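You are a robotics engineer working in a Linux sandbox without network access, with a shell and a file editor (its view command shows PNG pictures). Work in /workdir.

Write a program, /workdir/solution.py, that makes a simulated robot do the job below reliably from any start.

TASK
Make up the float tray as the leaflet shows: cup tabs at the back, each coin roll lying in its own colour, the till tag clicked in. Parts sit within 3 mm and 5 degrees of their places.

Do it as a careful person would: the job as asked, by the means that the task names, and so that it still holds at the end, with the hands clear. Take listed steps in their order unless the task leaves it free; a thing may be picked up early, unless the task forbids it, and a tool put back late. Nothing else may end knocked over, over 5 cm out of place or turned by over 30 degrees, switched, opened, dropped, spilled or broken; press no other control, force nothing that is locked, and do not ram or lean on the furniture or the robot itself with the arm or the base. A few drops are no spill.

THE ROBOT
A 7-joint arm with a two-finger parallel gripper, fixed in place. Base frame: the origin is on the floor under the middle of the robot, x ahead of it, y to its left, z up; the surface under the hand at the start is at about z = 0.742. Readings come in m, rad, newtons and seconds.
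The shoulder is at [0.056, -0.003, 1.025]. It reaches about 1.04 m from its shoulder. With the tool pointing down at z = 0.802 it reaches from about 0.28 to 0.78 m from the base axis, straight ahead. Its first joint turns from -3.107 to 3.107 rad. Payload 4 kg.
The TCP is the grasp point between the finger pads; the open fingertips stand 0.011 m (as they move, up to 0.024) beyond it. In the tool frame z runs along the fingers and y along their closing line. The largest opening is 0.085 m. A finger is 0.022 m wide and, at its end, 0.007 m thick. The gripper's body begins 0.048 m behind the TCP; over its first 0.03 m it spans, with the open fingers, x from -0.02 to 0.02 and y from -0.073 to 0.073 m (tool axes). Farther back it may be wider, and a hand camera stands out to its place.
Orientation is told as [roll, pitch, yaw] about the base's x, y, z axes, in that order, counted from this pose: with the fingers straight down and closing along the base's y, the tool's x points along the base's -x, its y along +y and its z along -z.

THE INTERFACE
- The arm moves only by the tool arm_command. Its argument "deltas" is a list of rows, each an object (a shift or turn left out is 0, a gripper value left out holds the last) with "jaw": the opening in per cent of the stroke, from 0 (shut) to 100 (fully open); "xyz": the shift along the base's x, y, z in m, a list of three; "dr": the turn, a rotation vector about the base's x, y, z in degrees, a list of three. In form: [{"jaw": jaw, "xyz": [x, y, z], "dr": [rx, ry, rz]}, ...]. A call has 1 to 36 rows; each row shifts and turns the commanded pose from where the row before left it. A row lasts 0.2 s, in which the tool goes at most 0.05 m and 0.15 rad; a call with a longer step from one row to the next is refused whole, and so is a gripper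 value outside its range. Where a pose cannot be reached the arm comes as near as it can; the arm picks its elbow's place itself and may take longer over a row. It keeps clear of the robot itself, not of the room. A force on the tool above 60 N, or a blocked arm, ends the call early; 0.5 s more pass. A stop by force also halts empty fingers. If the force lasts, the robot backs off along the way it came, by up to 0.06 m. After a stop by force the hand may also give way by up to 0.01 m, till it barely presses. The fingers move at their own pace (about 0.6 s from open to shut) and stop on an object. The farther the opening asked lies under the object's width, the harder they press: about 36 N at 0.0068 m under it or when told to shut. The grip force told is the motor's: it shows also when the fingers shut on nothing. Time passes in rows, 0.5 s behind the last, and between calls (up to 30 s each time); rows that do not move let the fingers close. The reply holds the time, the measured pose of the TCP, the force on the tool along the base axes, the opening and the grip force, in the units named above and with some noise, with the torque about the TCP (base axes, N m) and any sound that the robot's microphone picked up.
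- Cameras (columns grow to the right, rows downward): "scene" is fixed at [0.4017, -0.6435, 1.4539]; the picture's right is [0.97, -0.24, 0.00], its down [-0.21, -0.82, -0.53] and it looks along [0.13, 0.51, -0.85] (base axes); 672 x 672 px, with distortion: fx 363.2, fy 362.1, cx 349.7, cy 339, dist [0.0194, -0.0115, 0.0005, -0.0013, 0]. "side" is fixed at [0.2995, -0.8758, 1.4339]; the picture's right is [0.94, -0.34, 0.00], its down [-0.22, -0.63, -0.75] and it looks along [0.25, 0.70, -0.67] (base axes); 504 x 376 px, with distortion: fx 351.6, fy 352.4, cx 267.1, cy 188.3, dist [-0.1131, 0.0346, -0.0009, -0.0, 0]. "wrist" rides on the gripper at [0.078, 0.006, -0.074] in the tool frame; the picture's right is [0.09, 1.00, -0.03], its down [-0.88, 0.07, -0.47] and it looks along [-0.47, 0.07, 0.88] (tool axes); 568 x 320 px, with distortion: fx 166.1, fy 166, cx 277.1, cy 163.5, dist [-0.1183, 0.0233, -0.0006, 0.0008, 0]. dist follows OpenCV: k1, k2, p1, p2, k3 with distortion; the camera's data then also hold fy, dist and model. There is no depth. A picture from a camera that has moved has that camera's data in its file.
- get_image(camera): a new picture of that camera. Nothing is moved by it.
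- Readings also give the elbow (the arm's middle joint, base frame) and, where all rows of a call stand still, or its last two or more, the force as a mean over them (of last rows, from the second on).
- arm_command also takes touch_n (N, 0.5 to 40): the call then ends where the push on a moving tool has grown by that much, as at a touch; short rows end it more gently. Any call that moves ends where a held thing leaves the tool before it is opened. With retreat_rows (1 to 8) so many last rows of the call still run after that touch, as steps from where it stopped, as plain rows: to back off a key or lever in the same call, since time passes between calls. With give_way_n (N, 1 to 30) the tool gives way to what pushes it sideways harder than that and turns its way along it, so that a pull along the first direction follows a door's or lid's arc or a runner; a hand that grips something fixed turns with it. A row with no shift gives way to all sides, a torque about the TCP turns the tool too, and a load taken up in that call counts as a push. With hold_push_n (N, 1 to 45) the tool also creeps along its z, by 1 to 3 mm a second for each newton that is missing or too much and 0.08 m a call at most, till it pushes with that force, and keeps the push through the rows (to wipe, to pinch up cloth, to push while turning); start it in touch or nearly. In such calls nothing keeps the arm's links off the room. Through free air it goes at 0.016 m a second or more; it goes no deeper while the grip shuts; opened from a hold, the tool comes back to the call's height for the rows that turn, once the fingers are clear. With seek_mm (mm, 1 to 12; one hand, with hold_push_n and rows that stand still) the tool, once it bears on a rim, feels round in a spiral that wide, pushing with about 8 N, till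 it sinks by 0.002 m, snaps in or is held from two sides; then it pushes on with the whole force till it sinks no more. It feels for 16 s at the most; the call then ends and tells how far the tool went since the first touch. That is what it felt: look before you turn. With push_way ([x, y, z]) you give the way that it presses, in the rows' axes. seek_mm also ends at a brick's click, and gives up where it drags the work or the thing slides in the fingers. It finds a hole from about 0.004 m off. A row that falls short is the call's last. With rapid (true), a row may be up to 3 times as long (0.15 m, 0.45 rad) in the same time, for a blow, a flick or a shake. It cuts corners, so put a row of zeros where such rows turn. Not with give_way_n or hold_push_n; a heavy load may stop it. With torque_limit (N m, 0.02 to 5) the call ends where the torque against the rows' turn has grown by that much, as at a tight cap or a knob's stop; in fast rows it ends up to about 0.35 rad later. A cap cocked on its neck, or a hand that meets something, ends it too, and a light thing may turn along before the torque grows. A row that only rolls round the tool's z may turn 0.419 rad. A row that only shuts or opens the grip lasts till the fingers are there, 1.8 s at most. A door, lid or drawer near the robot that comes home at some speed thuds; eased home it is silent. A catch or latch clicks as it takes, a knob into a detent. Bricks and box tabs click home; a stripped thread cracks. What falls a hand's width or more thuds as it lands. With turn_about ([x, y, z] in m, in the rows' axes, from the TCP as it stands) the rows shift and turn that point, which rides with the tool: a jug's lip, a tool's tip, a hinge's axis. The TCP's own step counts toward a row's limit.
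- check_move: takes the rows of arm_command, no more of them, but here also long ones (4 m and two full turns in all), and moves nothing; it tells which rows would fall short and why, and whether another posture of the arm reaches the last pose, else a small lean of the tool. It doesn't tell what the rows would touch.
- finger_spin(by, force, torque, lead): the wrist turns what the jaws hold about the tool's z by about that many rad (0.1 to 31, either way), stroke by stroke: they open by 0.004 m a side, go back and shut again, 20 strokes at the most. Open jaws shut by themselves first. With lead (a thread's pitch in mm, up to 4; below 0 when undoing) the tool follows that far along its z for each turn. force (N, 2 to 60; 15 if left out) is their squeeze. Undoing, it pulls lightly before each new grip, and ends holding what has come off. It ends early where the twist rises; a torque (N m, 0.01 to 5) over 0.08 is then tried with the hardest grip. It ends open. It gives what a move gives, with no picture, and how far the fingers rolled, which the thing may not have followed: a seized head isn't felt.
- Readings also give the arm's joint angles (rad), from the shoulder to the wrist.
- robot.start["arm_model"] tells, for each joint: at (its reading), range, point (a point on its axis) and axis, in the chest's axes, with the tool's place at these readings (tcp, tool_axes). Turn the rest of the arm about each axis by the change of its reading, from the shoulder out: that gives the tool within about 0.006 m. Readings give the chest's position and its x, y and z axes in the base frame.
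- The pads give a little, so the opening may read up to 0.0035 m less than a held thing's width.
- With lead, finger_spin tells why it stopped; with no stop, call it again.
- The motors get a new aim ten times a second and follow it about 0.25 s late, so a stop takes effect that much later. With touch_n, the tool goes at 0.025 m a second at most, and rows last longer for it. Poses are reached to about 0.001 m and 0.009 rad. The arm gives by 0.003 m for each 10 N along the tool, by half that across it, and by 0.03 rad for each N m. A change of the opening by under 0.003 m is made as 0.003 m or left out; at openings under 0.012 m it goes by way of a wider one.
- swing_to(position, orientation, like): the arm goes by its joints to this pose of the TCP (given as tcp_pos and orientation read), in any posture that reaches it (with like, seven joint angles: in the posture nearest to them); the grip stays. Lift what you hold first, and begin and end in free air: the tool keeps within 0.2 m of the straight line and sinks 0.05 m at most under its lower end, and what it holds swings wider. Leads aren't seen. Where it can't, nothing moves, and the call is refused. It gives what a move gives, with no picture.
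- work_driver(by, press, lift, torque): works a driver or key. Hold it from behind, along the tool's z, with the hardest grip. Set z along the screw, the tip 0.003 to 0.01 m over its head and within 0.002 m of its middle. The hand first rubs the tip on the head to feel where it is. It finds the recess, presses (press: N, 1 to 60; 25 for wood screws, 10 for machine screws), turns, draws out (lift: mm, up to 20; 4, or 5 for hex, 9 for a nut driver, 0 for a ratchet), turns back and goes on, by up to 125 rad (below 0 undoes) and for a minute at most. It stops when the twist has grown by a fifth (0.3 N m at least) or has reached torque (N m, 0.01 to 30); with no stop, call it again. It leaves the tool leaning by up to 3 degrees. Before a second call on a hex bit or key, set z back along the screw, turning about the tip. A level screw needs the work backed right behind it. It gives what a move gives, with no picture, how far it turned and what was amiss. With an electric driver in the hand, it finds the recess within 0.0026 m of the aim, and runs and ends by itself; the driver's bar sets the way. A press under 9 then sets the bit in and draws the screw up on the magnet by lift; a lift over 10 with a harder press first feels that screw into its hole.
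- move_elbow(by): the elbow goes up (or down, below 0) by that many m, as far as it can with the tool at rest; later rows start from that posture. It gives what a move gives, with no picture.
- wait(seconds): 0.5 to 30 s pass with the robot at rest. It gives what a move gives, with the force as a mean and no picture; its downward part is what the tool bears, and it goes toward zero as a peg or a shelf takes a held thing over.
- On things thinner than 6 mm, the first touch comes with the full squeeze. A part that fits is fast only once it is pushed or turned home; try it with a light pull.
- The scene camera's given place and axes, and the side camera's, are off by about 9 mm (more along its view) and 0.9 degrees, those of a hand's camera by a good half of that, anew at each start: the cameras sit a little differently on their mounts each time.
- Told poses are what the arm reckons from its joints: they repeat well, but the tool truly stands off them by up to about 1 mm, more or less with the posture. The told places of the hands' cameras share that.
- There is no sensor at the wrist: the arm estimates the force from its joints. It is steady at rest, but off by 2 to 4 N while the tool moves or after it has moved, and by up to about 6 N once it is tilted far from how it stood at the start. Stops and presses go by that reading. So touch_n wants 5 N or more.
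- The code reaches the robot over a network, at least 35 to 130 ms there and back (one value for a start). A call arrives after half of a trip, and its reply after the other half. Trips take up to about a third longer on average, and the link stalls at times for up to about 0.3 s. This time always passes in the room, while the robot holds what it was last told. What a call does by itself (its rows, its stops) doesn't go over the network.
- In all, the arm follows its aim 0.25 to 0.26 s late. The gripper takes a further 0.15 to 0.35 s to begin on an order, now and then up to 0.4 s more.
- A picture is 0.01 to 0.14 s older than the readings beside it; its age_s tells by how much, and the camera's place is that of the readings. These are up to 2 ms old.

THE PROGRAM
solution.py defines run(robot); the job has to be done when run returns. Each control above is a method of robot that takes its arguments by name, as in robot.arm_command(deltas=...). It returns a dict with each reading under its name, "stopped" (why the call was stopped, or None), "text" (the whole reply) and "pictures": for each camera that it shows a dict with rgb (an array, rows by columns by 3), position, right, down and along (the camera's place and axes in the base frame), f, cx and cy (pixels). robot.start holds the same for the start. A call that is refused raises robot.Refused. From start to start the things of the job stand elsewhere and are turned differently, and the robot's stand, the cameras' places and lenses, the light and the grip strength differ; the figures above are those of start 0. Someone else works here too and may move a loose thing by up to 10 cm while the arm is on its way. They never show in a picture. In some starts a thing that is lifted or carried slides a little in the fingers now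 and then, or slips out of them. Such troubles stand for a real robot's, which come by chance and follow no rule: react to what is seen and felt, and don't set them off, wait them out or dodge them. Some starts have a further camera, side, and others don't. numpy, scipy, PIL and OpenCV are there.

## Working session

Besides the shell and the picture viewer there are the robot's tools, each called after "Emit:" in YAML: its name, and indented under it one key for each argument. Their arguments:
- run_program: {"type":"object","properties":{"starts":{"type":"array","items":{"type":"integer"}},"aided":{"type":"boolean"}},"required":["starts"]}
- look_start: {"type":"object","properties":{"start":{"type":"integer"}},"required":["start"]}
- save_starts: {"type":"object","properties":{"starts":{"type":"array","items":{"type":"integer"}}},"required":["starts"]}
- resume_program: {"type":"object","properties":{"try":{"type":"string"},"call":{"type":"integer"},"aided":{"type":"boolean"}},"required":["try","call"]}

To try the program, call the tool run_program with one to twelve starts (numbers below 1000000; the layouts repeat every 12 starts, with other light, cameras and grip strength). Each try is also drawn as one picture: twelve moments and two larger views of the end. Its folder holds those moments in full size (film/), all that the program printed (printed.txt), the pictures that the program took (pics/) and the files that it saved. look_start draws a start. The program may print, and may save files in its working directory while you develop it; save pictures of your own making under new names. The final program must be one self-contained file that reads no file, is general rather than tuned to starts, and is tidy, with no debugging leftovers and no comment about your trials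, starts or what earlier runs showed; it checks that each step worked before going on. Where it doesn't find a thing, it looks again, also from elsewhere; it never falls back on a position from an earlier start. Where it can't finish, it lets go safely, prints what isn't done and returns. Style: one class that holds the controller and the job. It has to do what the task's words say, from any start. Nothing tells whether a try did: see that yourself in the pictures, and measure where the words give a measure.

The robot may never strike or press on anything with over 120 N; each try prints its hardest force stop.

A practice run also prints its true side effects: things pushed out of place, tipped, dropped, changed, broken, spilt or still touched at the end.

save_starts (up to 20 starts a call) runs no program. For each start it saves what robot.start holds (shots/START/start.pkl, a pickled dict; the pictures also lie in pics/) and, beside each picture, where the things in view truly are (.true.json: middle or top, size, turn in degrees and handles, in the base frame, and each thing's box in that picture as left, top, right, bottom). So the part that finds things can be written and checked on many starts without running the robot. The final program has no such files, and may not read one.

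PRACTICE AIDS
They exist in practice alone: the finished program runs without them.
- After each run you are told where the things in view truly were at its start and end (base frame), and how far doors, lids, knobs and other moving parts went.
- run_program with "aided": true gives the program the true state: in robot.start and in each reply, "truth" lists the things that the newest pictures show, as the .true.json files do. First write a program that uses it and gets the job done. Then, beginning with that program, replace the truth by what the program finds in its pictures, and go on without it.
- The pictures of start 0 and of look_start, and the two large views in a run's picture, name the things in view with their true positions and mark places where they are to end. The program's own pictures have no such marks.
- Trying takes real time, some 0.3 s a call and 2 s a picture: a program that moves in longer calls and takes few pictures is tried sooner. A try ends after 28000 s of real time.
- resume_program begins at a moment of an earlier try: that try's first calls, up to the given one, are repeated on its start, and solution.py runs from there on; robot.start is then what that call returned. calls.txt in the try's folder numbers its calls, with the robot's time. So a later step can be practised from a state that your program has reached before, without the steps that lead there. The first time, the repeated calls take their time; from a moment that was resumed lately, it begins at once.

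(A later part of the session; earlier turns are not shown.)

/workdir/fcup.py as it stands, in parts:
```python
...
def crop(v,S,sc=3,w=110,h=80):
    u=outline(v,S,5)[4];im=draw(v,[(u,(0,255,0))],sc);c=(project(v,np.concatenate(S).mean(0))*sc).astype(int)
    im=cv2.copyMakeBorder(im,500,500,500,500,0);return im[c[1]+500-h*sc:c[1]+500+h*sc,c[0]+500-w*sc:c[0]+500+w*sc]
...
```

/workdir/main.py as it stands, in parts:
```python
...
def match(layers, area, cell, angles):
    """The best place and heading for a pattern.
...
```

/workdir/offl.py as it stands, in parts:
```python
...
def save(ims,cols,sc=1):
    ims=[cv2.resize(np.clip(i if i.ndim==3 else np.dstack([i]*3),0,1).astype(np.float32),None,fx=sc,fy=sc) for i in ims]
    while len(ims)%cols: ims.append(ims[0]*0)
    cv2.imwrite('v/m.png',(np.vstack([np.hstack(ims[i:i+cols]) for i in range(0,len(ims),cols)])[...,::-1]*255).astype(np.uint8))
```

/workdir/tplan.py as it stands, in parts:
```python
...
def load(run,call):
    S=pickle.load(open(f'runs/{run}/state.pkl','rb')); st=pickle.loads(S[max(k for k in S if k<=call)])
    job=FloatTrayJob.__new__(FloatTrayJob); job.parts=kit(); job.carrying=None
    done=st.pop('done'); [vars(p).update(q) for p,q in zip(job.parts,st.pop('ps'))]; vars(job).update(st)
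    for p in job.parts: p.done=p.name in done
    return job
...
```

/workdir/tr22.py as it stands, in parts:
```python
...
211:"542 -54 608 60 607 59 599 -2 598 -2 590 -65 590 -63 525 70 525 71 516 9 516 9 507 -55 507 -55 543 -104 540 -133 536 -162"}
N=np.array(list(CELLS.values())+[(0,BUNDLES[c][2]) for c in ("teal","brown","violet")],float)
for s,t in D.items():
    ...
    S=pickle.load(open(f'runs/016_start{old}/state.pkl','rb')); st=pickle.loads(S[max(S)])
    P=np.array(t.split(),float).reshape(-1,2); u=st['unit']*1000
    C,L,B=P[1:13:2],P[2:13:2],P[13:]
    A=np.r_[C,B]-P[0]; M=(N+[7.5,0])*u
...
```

```bash
cd /workdir && cat >> tr22.py <<'E'
    if s in (200,204,208,211):
        np.set_printoptions(precision=1,suppress=True,linewidth=200)
        print('   unit %.4f'%u,'fit scale %.4f'%(u*np.sqrt((A**2).sum()/(M**2).sum())))
        print('   cup u',((C-G[:6])@R)[:,0],'v',((C-G[:6])@R)[:,1]); print('   rol u',((L-G[:6])@R)[:,0],'v',((L-G[:6])@R)[:,1]);print('   bun',((B-G[6:])@R).ravel())
E
python3 tr22.py | grep -A4 -E '^(200|204|208|211)' | grep -v -E '^(201|205|209)'; cat dev.py | head -80; cat runs/022_start208/pics/$(ls runs/022_start208/pics | grep json | tail -1); ls runs/022_start208/pics | grep -c png; ls runs/022_start208/pics | grep true | head -3; ls shots/4; cat shots/4/pics/*scene*.true.json | head -c 900
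```

```text
200 yaw -87.8/-88.6 cup 1.6 2.1 2.8 3.0 1.6 1.4 | roll-cell 2.1 2.4 2.3 1.8 0.7 2.0 | roll-cup 1.4 1.0 1.0 2.0 1.0 1.0 | bundles 0.4 0.2 0.3
   unit 0.9209 fit scale 0.9307
   cup u [-1.2  0.1 -1.7 -1.7 -0.5 -1.3] v [1.1 2.1 2.3 2.5 1.5 0.6]
   rol u [-0.2  1.1 -0.7 -1.7 -0.5 -1.3] v [2.1 2.1 2.2 0.5 0.5 1.6]
   bun [-0.3 -0.3 -0.2  0.   0.  -0.3]
--
204 yaw -111.4/-111.3 cup 2.7 2.4 1.1 2.4 0.9 1.7 | roll-cell 2.7 1.2 1.2 2.4 0.9 2.0 | roll-cup 0.0 1.4 1.0 0.0 0.0 2.0 | bundles 0.9 1.1 0.8
   unit 1.0138 fit scale 1.0306
   cup u [ 1.5  1.6  1.1 -0.2 -0.7 -1.2] v [ 2.3  1.8  0.   2.4  0.6 -1.2]
   rol u [ 1.5  1.   0.8 -0.2 -0.7 -1.9] v [2.3 0.5 1.  2.4 0.6 0.7]
   bun [ 0.   0.9  0.3 -1.1 -0.1 -0.8]
--
208 yaw -72.2/-72.2 cup 3.6 2.3 2.1 0.9 1.8 1.7 | roll-cell 3.6 3.3 2.4 0.9 0.9 1.9 | roll-cup 0.0 1.0 1.0 0.0 1.0 1.0 | bundles 2.1 1.4 1.1
   unit 0.9812 fit scale 0.9965
   cup u [2.3 1.4 0.8 0.3 0.9 0.3] v [2.7 1.9 2.  0.8 1.6 1.7]
   rol u [2.3 1.7 1.8 0.3 0.6 1.3] v [2.7 2.8 1.7 0.8 0.6 1.4]
   bun [ 1.7 -1.2  1.4 -0.4  0.5 -1. ]
--
211 yaw -97.6/-97.6 cup 2.5 1.9 0.5 1.1 1.7 1.0 | roll-cell 1.1 1.6 2.4 2.0 1.7 1.0 | roll-cup 1.4 1.0 2.0 1.0 0.0 0.0 | bundles 0.8 1.0 0.8
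   unit 1.0063 fit scale 1.0154
   cup u [ 1.6  0.8  0.2  0.5 -0.4 -0.9] v [ 1.9  1.7  0.5  0.9  1.7 -0.6]
   rol u [ 0.7 -0.1 -0.   0.4 -0.4 -0.9] v [ 0.8  1.6  2.4  1.9  1.7 -0.6]
   bun [0.  0.8 0.9 0.4 0.7 0.3]


# ======== DEV WRAPPER ========
import pickle as _pk, time as _tm, traceback as _tb
import warnings as _w; _w.filterwarnings('ignore', 'Gimbal')
_LOG = []; _REC = []; _ST = dict(depth=0, pic=0, call=0, t=0, ov={}, views={})
def _f(a):
    if isinstance(a, np.ndarray) and a.shape == (4, 4):
        b = a @ DOWN if a[2, 2] < -0.3 else a
        e = Rotation.from_matrix(b[:3, :3]).as_euler('xyz', degrees=True)
        return '<%.1f %.1f %.1f|%.1f %.1f %.1f>' % (*a[:3, 3] * 1000, *e)
    if isinstance(a, np.ndarray): return np.array2string(a, precision=4, suppress_small=True, max_line_width=300) if a.size < 16 else 'arr'
    if isinstance(a, Record): return getattr(a, 'name', None) or ('v%s' % a.n if hasattr(a, 'n') else 'v%s' % getattr(a.view, 'n', '?') if hasattr(a, 'view') else '{' + ' '.join(k + '=' + _f(v) for k, v in vars(a).items()) + '}')
    if isinstance(a, (list, tuple)): return '[' + ' '.join(map(_f, a[:8])) + ']'
    if isinstance(a, (float, np.floating)): return '%.4g' % a
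    return str(a)
def _log(s): _LOG.append('%4d %6.1f ' % (_ST['call'], _ST['t']) + ' ' * _ST['depth'] + s)
class _Robot:
    def __init__(s, r): s._r = r; s.start = r.start; s.Refused = r.Refused; _REC.append(('start', {}, r.start))
    def __getattr__(s, name):
        def call(**kw):
            if _ST['call'] == globals().get('_CAP', 1300) and not _ST.get('capped'): _ST['capped'] = 1; raise KeyboardInterrupt('cap')
            rep = getattr(s._r, name)(**kw); _ST['call'] += 1; _ST['t'] = rep.get('t', _ST['t'])
            _REC.append((name, kw, {**rep, 'pictures': {c: {k: v for k, v in p.items() if k != 'rgb'} for c, p in rep['pictures'].items()}}))
            g = {k: v for k, v in kw.items() if k != 'deltas'}
            tr = rep.get('truth')
            if tr: _ST.setdefault('truth', {}).update({e['name']: e for e in (tr['things'] if isinstance(tr, dict) and 'things' in tr else tr)})
            known = ('t', 'tcp_pos', 'orientation', 'contact_force', 'wrist_torque', 'gripper_width', 'grip_force', 'joint angles', 'elbow', 'chest position', 'chest axes', "joints allow a turn about the tool's z of", 'taken')
            extra = [l for l in rep['text'].split('\n') if l.split(':')[0] not in known]
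            if name != 'get_image' and (g or extra or rep['stopped'] or len(kw.get('deltas', [])) == 1):
                _log('* %s %s p=%s F=%s w=%s g=%s %s' % (name[:5], _f(list(g.values())), rep.get('tcp_pos'), rep.get('contact_force'), rep.get('gripper_width'), rep.get('grip_force'), ('!! ' + ' / '.join(extra)) if extra else ''))
            return rep
        return call
def _save(self): _ST['views'][_ST['call']] = _pk.dumps({k: v for k, v in vars(self).items() if k in ('told_mount', 'mount_error', 'table', 'table_colour', 'unit', 'tray', 'table_edge')} | dict(done=[p.name for p in self.parts if p.done], ps=[{k: getattr(p, k) for k in ('pose', 'home', 'loose')} for p in self.parts]))
def _wrap(cls, name):
    fn = getattr(cls, name)
    def w(self, *a, **k):
        _ST['depth'] += 1
        try: r = fn(self, *a, **k)
        except FloatTrayJob.Slipped:
            _log('SLIPPED in %s(%s) %s' % (name, ' '.join(map(_f, a)), _f(getattr(a[0], 'pose', '')) if a else '')); _save(self); raise
        except Exception:
            if name == 'make_up_tray': _log(_tb.format_exc())
            raise
        finally: _ST['depth'] -= 1
        if name in ('look', 'look_fixed'):
            if r is not None: r.n = _ST['call']
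            return r
        d = self.__dict__.pop('debug', None)
        if name == 'recognise' and r is not None:
            for v in a[1]: _ST['ov'].setdefault(v.n, {})['rec'] = (outline(v.lens, a[0].solids, inverse(v.camera) @ r[0] @ zoom(self.unit), 5)[1], None)
        _log('%s(%s) -> %s %s' % (name, ' '.join(map(_f, a)), _f(r), '' if d is None else 'DBG ' + _f(d)))
        if name in ('fit', 'calibrate', 'pick', 'survey', 'work_on', 'locate'): _save(self)
        if name == 'calibrate': _log('CAL tray %s unit %.4f mount %s f %.0f' % (_f(self.tray), self.unit * 1000, _f(self.mount_error), self.lens.f[0]))
        return r
    setattr(cls, name, w)
_QUIET = 'Slipped __init__ note go settle travel jaws hand_mask look_down sight silhouette scan goal_of pattern part_sight grasp_of holds placing_pose run free_level keep_elbow_up surroundings weigh votes_at propose agreement at_rest polish right_way_up usual_grips other_grips strain table_top top_of misfit near_seat rests move_tray cup_offset sits_true slot_dividers take_stock'.split()
for _n, _v in list(vars(FloatTrayJob).items()):
    if callable(_v) and _n not in _QUIET + globals().get('_MORE', []): _wrap(FloatTrayJob, _n)
_align = align
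def align(sights, spread, reaches):
    r = _align(sights, spread, reaches)
    if list(reaches) == [5, 3, 2] and len(sights) > 1: return r
    _log('  align %s x=%s share=%.2f n=%d' % (_f(sights), np.array2string(r[0] * 1000, precision=1, suppress_small=True, max_line_width=300), r[1], r[2]))
    for s in sights:
        if hasattr(s.view, 'n'):
            _ST['ov'].setdefault(s.view.n, {})[(len(s.solids), len(s.solids[0]), round(float(np.ptp(s.solids[0][:, 0]))))] = (outline(s.view.lens, s.solids, s.place(r[0]), 5)[1], find_edges(s, s.place(r[0]), 2)[1])
    return r
_NAMES = dict(purple='two pound', red='one pound', yellow='fifty pence', green='twenty pence', blue='ten pence', orange='two pence', teal='five pound note', brown='ten pound note', violet='twenty pound note', pink='gift')
def _audit(job):
    if 'truth' not in _ST or type(job.robot._r).__name__ == 'Replay': return
    _ST['truth'] = {}
    job.robot.get_image(camera='scene'); job.look_down(*apply(job.tray, [0.03, -0.16, 0])[:2], 0.16, heading(job.tray), 0.0)
    T = _ST['truth']; tray = job.tray.copy(); tray[:2, 3] = T['float tray']['centre'][:2]; tray = tray @ shift(x=7.5 * job.unit); out = []
    for p in job.parts:
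        if p.colour:
            e = [v for k, v in T.items() if k.startswith(_NAMES[p.colour]) and p.kind in k]
            if e:
                d = (apply(inverse(tray), e[0]['centre']) - (np.array(p.goal) + [0, 0, p.size[2] / 2]) * job.unit) * 1000
                y = (e[0]['yaw'] - np.degrees(heading(tray)) + 45) % 90 - 45
{"position": [0.5554, 0.0306, 0.9309], "right": [0.2984, -0.9545, -0.0028], "down": [-0.5592, -0.1772, 0.8098], "along": [-0.7735, -0.2401, -0.5866], "f": 172.6, "cx": 289.1, "cy": 154.0, "fy": 172.5, "dist": [-0.0997, 0.0284, -0.0004, 0.0009, 0], "model": "radial", "age_s": 0.023}155
pics
start.pkl
{"time_s": 0.0, "things": [{"name": "float tray", "centre": [0.54, -0.043, 0.77], "size": [0.302, 0.181, 0.045], "yaw": -72.0, "tilt": 0, "foot_top_z": [0.747, 0.792], "box": [238, 335, 349, 397]}, {"name": "two pound coin cup", "centre": [0.502, 0.314, 0.772], "size": [0.057, 0.077, 0.05], "yaw": -102.0, "tilt": 0, "foot_top_z": [0.747, 0.797], "box": [192, 316, 221, 342]}, {"name": "two pound coin roll", "centre": [0.715, 0.257, 0.771], "size": [0.028, 0.028, 0.05], "yaw": 93.0, "tilt": 90, "foot_top_z": [0.756, 0.785], "box": [255, 297, 269, 309]}, {"name": "one pound coin cup", "centre": [0.6, 0.379, 0.772], "size": [0.057, 0.077, 0.05], "yaw": -88.0, "tilt": 0, "foot_top_z": [0.747, 0.797], "box": [203, 296, 230, 319]}, {"name": "one pound coin roll", "centre": [0.725, 0.114, 0.768], "size": [0.023, 0.023, 0.056], "yaw": -87.0, "tilt": 90, "foot_top_z": [0.755, 0.781], "box": [286, 
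```

View /workdir/runs/022_start205/film.png

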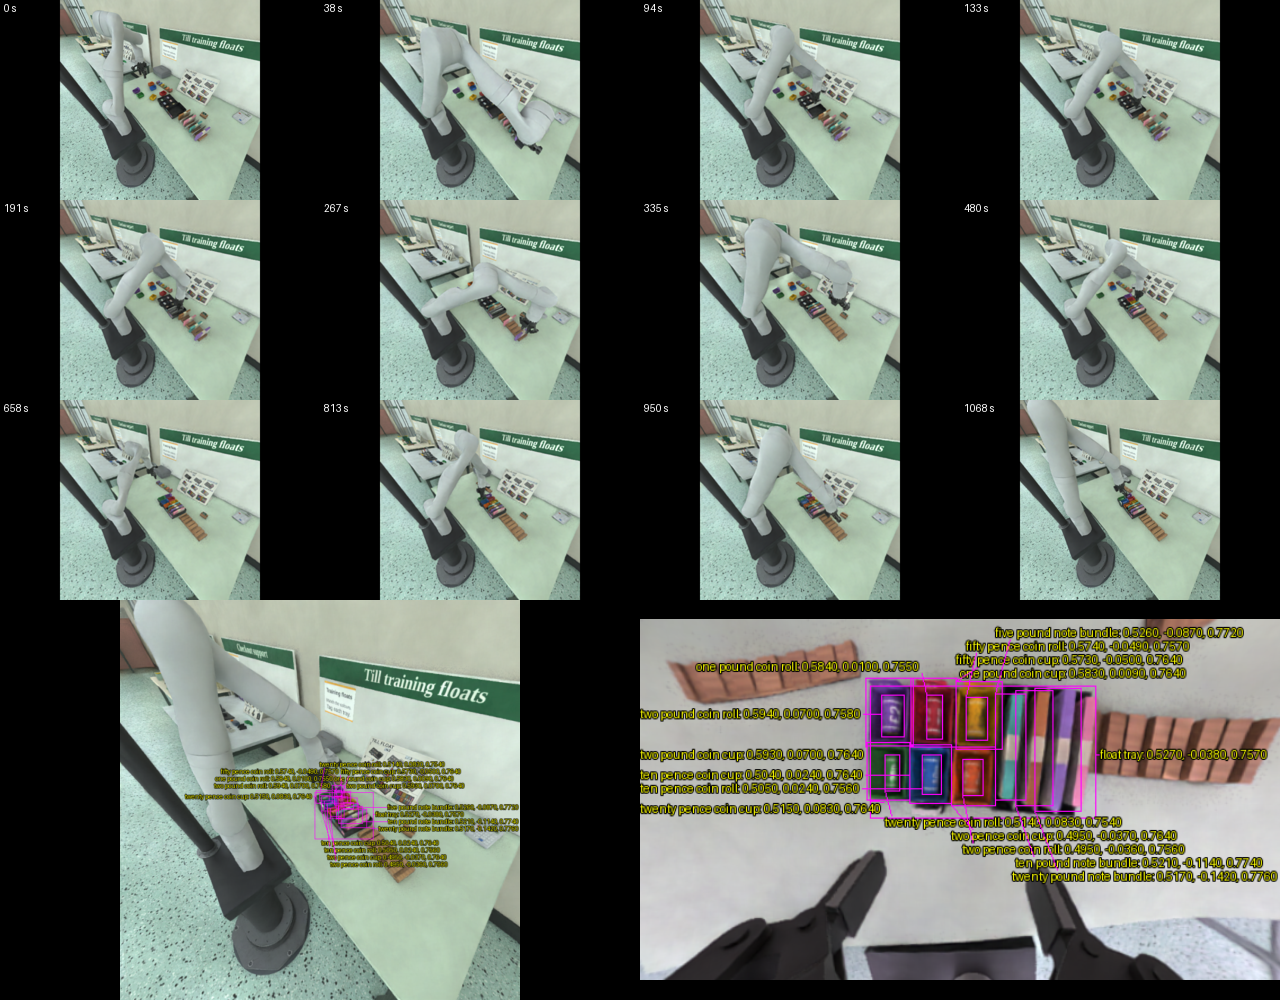

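Emit:
save_starts:
  starts: [200,201,202,203,204,205,206,207,208,209,210,211]

```text
shots/200: start.pkl, pics/000_scene.true.json, pics/000_wrist.true.json, pics/000_side.true.json
shots/201: start.pkl, pics/000_scene.true.json, pics/000_wrist.true.json, pics/000_side.true.json
shots/202: start.pkl, pics/000_scene.true.json, pics/000_wrist.true.json, pics/000_side.true.json
shots/203: start.pkl, pics/000_scene.true.json, pics/000_wrist.true.json, pics/000_side.true.json
shots/204: start.pkl, pics/000_scene.true.json, pics/000_wrist.true.json, pics/000_side.true.json
shots/205: start.pkl, pics/000_scene.true.json, pics/000_wrist.true.json, pics/000_side.true.json
shots/206: start.pkl, pics/000_scene.true.json, pics/000_wrist.true.json, pics/000_side.true.json
shots/207: start.pkl, pics/000_scene.true.json, pics/000_wrist.true.json, pics/000_side.true.json
shots/208: start.pkl, pics/000_scene.true.json, pics/000_wrist.true.json, pics/000_side.true.json
shots/209: start.pkl, pics/000_scene.true.json, pics/000_wrist.true.json, pics/000_side.true.json
shots/210: start.pkl, pics/000_scene.true.json, pics/000_wrist.true.json, pics/000_side.true.json
shots/211: start.pkl, pics/000_scene.true.json, pics/000_wrist.true.json, pics/000_side.true.json
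```

```bash
cd /workdir && cat > scl.py <<'E'
import json,glob,pickle,re,numpy as np
def tr(s):
    T={}
    for f in glob.glob(f'shots/{s}/pics/*.true.json'):
        for e in json.load(open(f))['things']: T[e['name']]=e
    return T
for l in range(12):
    s=200+(l-200)%12
    a,b=tr(l),tr(s)
    out=[]
    for d in sorted(glob.glob('runs/0*_start*')):
        m=re.match(r'runs/(\d+)_start(\d+)',d)
        if int(m[1])>=16 and int(m[2])%12==l:
            try:
                S=pickle.load(open(d+'/state.pkl','rb')); st=pickle.loads(S[min(S)]); out.append('%s_%s %.3f'%(m[1],m[2],st['unit']*1000))
            except Exception as e: pass
    print(l,a['float tray']['size'],b['float tray']['size'],'scale %.3f'%(b['float tray']['size'][0]/.303),b.get('twenty pound note bundle',{}).get('size'),b['two pound coin cup']['size'],'|',' '.join(out))
E
python3 scl.py
```

```text
0 [0.311, 0.187, 0.046] [0.311, 0.187, 0.046] scale 1.026 [0.142, 0.014, 0.075] [0.058, 0.079, 0.051] | 016_108 1.014 017_0 1.025 018_0 1.026 019_120 1.020 020_132 1.017 021_132 1.016
1 [0.298, 0.179, 0.044] [0.298, 0.179, 0.044] scale 0.983 [0.137, 0.014, 0.072] [0.056, 0.076, 0.049] | 016_109 0.985 017_1 0.978 018_1 0.976 019_121 0.977 021_121 0.973
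2 [0.324, 0.194, 0.048] [0.324, 0.194, 0.048] scale 1.069 [0.148, 0.015, 0.078] [0.061, 0.082, 0.053] | 016_110 1.063 017_110 1.068 017_2 1.066 018_110 1.066 019_122 1.059
3 [0.325, 0.195, 0.048] [0.325, 0.195, 0.048] scale 1.073 [0.149, 0.015, 0.078] [0.061, 0.083, 0.054] | 016_111 1.072 017_111 1.071 017_3 1.071 018_111 1.069 018_3 1.072 019_123 1.073 020_123 1.071 021_123 1.069
4 [0.302, 0.181, 0.045] [0.302, 0.181, 0.045] scale 0.997 [0.138, 0.014, 0.073] [0.057, 0.077, 0.05] | 016_100 0.981 019_112 0.995 020_124 0.995
5 [0.327, 0.196, 0.049] [0.327, 0.196, 0.049] scale 1.079 [0.15, 0.015, 0.079] [0.061, 0.083, 0.054] | 016_101 1.066 019_113 1.081 020_113 1.080
6 [0.326, 0.196, 0.048] [0.326, 0.196, 0.048] scale 1.076 [0.149, 0.015, 0.079] [0.061, 0.083, 0.054] | 016_102 1.072 019_114 1.080 020_126 1.071
7 [0.307, 0.184, 0.046] [0.307, 0.184, 0.046] scale 1.013 [0.141, 0.014, 0.074] [0.058, 0.078, 0.051] | 016_103 1.006 019_115 1.011 020_127 1.005
8 [0.281, 0.169, 0.042] [0.281, 0.169, 0.042] scale 0.927 [0.129, 0.013, 0.068] [0.053, 0.071, 0.046] | 016_104 0.921 018_8 0.923 019_116 0.923 020_128 0.921 021_128 0.924
9 [0.319, 0.191, 0.047] [0.319, 0.191, 0.047] scale 1.053 [0.146, 0.015, 0.077] [0.06, 0.081, 0.053] | 016_105 1.044 019_117 1.047 020_117 1.047
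10 [0.319, 0.192, 0.047] [0.319, 0.192, 0.047] scale 1.053 [0.146, 0.015, 0.077] [0.06, 0.081, 0.053] | 016_106 1.050 019_118 1.048 020_130 1.056
11 [0.319, 0.192, 0.047] [0.319, 0.192, 0.047] scale 1.053 [0.147, 0.015, 0.077] [0.06, 0.081, 0.053] | 016_107 1.047 019_119 1.048 020_131 1.053
```

```bash
cd /workdir && python3 - <<'E'
import re
s=open('tr22.py').read()
s=s.replace("u=st['unit']*1000\n","u=SC[s%12]\n").replace("N=np.array(list","SC=[1.026,.983,1.068,1.073,.996,1.078,1.076,1.012,.927,1.052,1.053,1.054]\nN=np.array(list")
open('tr22.py','w').write(s)
E
python3 tr22.py
python3 - <<'E'
import glob,json,numpy as np
from PIL import Image,ImageDraw
ims=[]
for s in range(200,212):
    im=Image.open(f'/workdir/runs/022_start{s}/film.png').convert('RGB').crop((640,600,1280,1000))
    ImageDraw.Draw(im).text((4,4),str(s),fill=(255,255,255)); ims.append(im)
print(sorted(glob.glob('/workdir/runs/022_start205/film/*'))[-1], Image.open(sorted(glob.glob('/workdir/runs/022_start205/film/*'))[-1]).size)
E
```

```text
200 yaw -87.8/-88.6 cup 1.5 1.8 3.1 2.3 1.2 1.3 | roll-cell 1.4 1.9 2.5 1.6 0.3 1.9 | roll-cup 1.4 1.0 1.0 2.0 1.0 1.0 | bundles 0.4 0.6 0.4
   unit 0.9270 fit scale 0.9307
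   cup u [-1.5 -0.2 -2.  -1.5 -0.3 -1.1] v [0.4 1.8 2.3 1.8 1.2 0.6]
   rol u [-0.5  0.8 -1.  -1.5 -0.3 -1.1] v [ 1.4  1.8  2.3 -0.2  0.2  1.6]
   bun [-0.4  0.  -0.2  0.5 -0.   0.4]
201 yaw -104.3/-104.2 cup 1.8 0.5 1.7 1.6 0.7 1.7 | roll-cell 1.8 0.6 1.1 1.6 1.4 1.7 | roll-cup 1.0 1.0 1.4 0.0 1.0 1.4 | bundles 0.9 1.3 2.0
202 yaw -90.3/-90.6 cup 0.1 1.5 0.7 0.5 0.9 1.2 | roll-cell 0.1 2.0 1.0 1.4 1.1 1.0 | roll-cup 0.0 1.0 1.4 1.4 1.0 1.0 | bundles 1.7 1.9 1.6
203 yaw -75.3/-75.1 cup 0.5 0.2 2.0 1.2 1.2 1.1 | roll-cell 0.5 0.2 2.0 0.3 1.1 0.2 | roll-cup 0.0 0.0 0.0 1.0 2.2 1.0 | bundles 1.1 0.2 0.8
204 yaw -111.4/-111.3 cup 1.3 1.5 0.5 0.9 0.3 1.3 | roll-cell 1.3 0.5 1.0 0.9 0.3 1.7 | roll-cup 0.0 1.4 1.0 0.0 0.0 2.0 | bundles 1.6 0.3 0.5
   unit 1.0260 fit scale 1.0306
   cup u [ 0.9  1.   0.5  0.2 -0.3 -0.8] v [ 0.8  1.1  0.1  0.9 -0.1 -1.1]
   rol u [ 0.9  0.4  0.2  0.2 -0.3 -1.5] v [ 0.8 -0.2  1.   0.9 -0.1  0.8]
   bun [-0.1  1.6  0.2 -0.1 -0.2  0.5]
205 yaw -99.7/-99.8 cup 1.1 0.5 0.9 0.7 1.2 1.3 | roll-cell 0.8 1.0 2.1 0.4 1.6 1.8 | roll-cup 1.0 1.4 1.4 1.0 1.0 1.0 | bundles 0.6 1.3 1.5
206 yaw -104.5/-105.1 cup 0.6 0.9 1.4 1.0 1.0 0.0 | roll-cell 0.6 1.7 0.5 0.1 1.0 0.0 | roll-cup 0.0 1.0 1.0 1.0 0.0 0.0 | bundles 1.0 1.3 1.6
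207 yaw -86.4/-86.0 cup 1.5 1.0 0.3 1.3 1.7 0.6 | roll-cell 0.5 2.4 0.3 0.7 0.7 2.0 | roll-cup 2.0 1.4 0.0 2.0 1.0 1.4 | bundles 1.0 0.6 0.9
208 yaw -72.2/-72.2 cup 1.9 1.2 2.0 1.2 1.6 2.0 | roll-cell 1.9 2.2 2.0 1.2 1.1 2.3 | roll-cup 0.0 1.0 1.0 0.0 1.0 1.0 | bundles 1.7 1.5 0.7
   unit 0.9960 fit scale 0.9965
   cup u [1.6 0.7 0.1 0.8 1.4 0.8] v [ 0.9  1.   2.  -0.9  0.7  1.8]
   rol u [1.6 1.  1.1 0.8 1.1 1.8] v [ 0.9  2.   1.7 -0.9 -0.2  1.5]
   bun [ 1.6 -0.5  1.3  0.8  0.3  0.6]
209 yaw -89.5/-89.1 cup 1.9 0.4 0.4 1.9 0.2 1.2 | roll-cell 1.5 1.8 0.7 1.0 0.8 0.8 | roll-cup 1.4 2.2 1.0 1.4 1.0 2.0 | bundles 1.8 1.9 0.5
210 yaw -81.5/-81.2 cup 2.2 1.5 1.5 1.5 1.2 1.4 | roll-cell 1.6 1.5 1.5 1.5 1.2 1.4 | roll-cup 1.0 1.0 0.0 0.0 0.0 0.0 | bundles 0.9 0.7 2.2
211 yaw -97.6/-97.6 cup 1.8 1.5 0.5 0.8 1.4 0.9 | roll-cell 0.5 1.3 2.5 1.4 1.4 0.9 | roll-cup 1.4 1.0 2.0 1.0 0.0 0.0 | bundles 1.1 1.2 1.2
   unit 1.0120 fit scale 1.0154
   cup u [ 1.3  0.6 -0.1  0.7 -0.2 -0.7] v [ 1.3  1.4  0.5  0.3  1.3 -0.5]
   rol u [ 0.5 -0.4 -0.3  0.6 -0.2 -0.7] v [ 0.2  1.2  2.5  1.2  1.3 -0.5]
   bun [-0.   1.1  0.8  0.9  0.7  0.9]
/workdir/runs/022_start205/film/11_1068s.png (640, 400)
```

```bash
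cd /workdir; python3 - <<'E'
import glob,json,numpy as np
from PIL import Image,ImageDraw
for k,rng in enumerate((range(200,206),range(206,212))):
    M=Image.new('RGB',(1920,800))
    for i,s in enumerate(rng):
        im=Image.open(f'runs/022_start{s}/film.png').convert('RGB').crop((640,600,1280,1000))
        ImageDraw.Draw(im).text((4,4),str(s),fill=(255,255,255)); M.paste(im,(i%3*640,i//3*400))
    M.save(f'v/end{k}.png')
E
ls runs/022_start200/pics | grep png | tail -12; ls runs/022_start205/pics | grep png | tail -14;  ls runs/022_start200/pics | grep -v wrist | head
```

```text
729_wrist.png
731_wrist.png
733_wrist.png
735_wrist.png
737_wrist.png
739_wrist.png
741_wrist.png
743_wrist.png
745_wrist.png
747_wrist.png
750_wrist.png
760_wrist.png
638_wrist.png
640_wrist.png
660_wrist.png
662_wrist.png
664_wrist.png
666_wrist.png
668_wrist.png
678_wrist.png
689_wrist.png
691_wrist.png
693_wrist.png
695_wrist.png
697_wrist.png
699_wrist.png
000_scene.json
000_scene.png
000_side.json
000_side.png
```

View /workdir/v/end0.png

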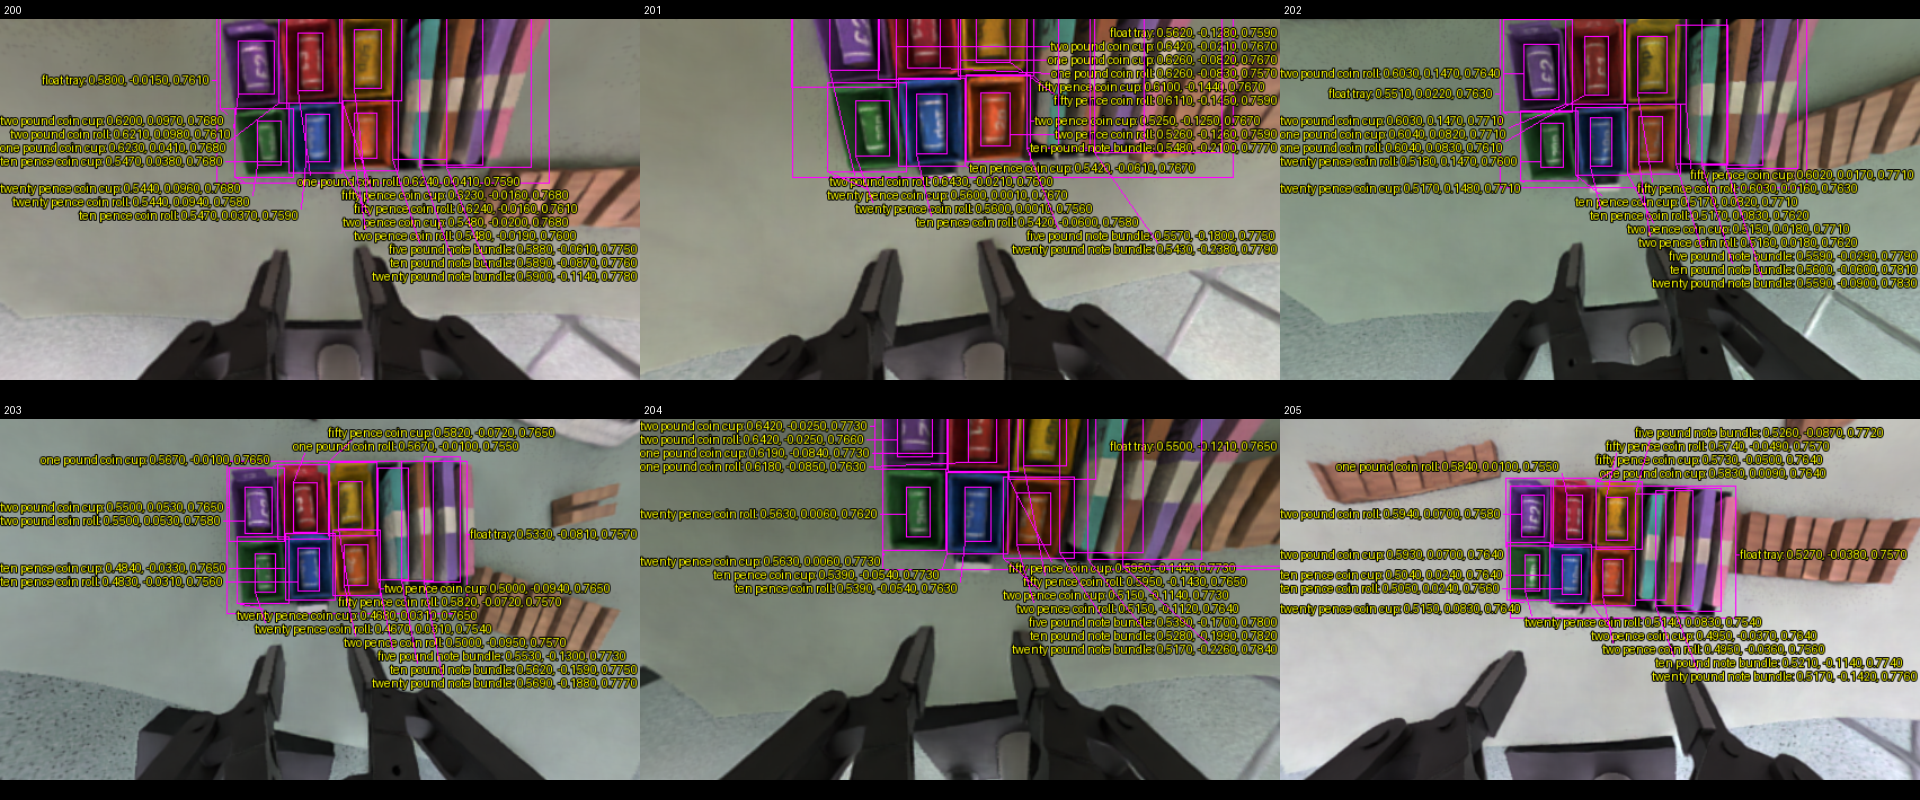

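```bash
cd /workdir && python3 - <<'E'
import glob,json,numpy as np,cv2
from PIL import Image,ImageDraw
M=Image.new('RGB',(1920,1440))
for i,s in enumerate(range(200,212)):
    im=Image.open(sorted(glob.glob(f'runs/022_start{s}/film/*'))[-1]).convert('RGB')
    h=cv2.cvtColor(np.array(im),cv2.COLOR_RGB2HSV)
    m=((h[...,0]>103)&(h[...,0]<120)&(h[...,1]>130)&(h[...,2]>50)).astype(np.float32)
    r=(((h[...,0]>174)|(h[...,0]<5))&(h[...,1]>150)&(h[...,2]>50)).astype(np.float32)
    sc=cv2.GaussianBlur(m,(0,0),4)*cv2.GaussianBlur(r,(0,0),12)
    y,x=np.unravel_index(sc.argmax(),sc.shape)
    c=im.crop((x-35,y-35,x+55,y+55)).resize((480,480),Image.BICUBIC)
    ImageDraw.Draw(c).text((4,4),str(s),fill=(255,0,0)); M.paste(c,(i%4*480,i//4*480))
M.save('v/m.png')
E
```

```text
(no output)
```

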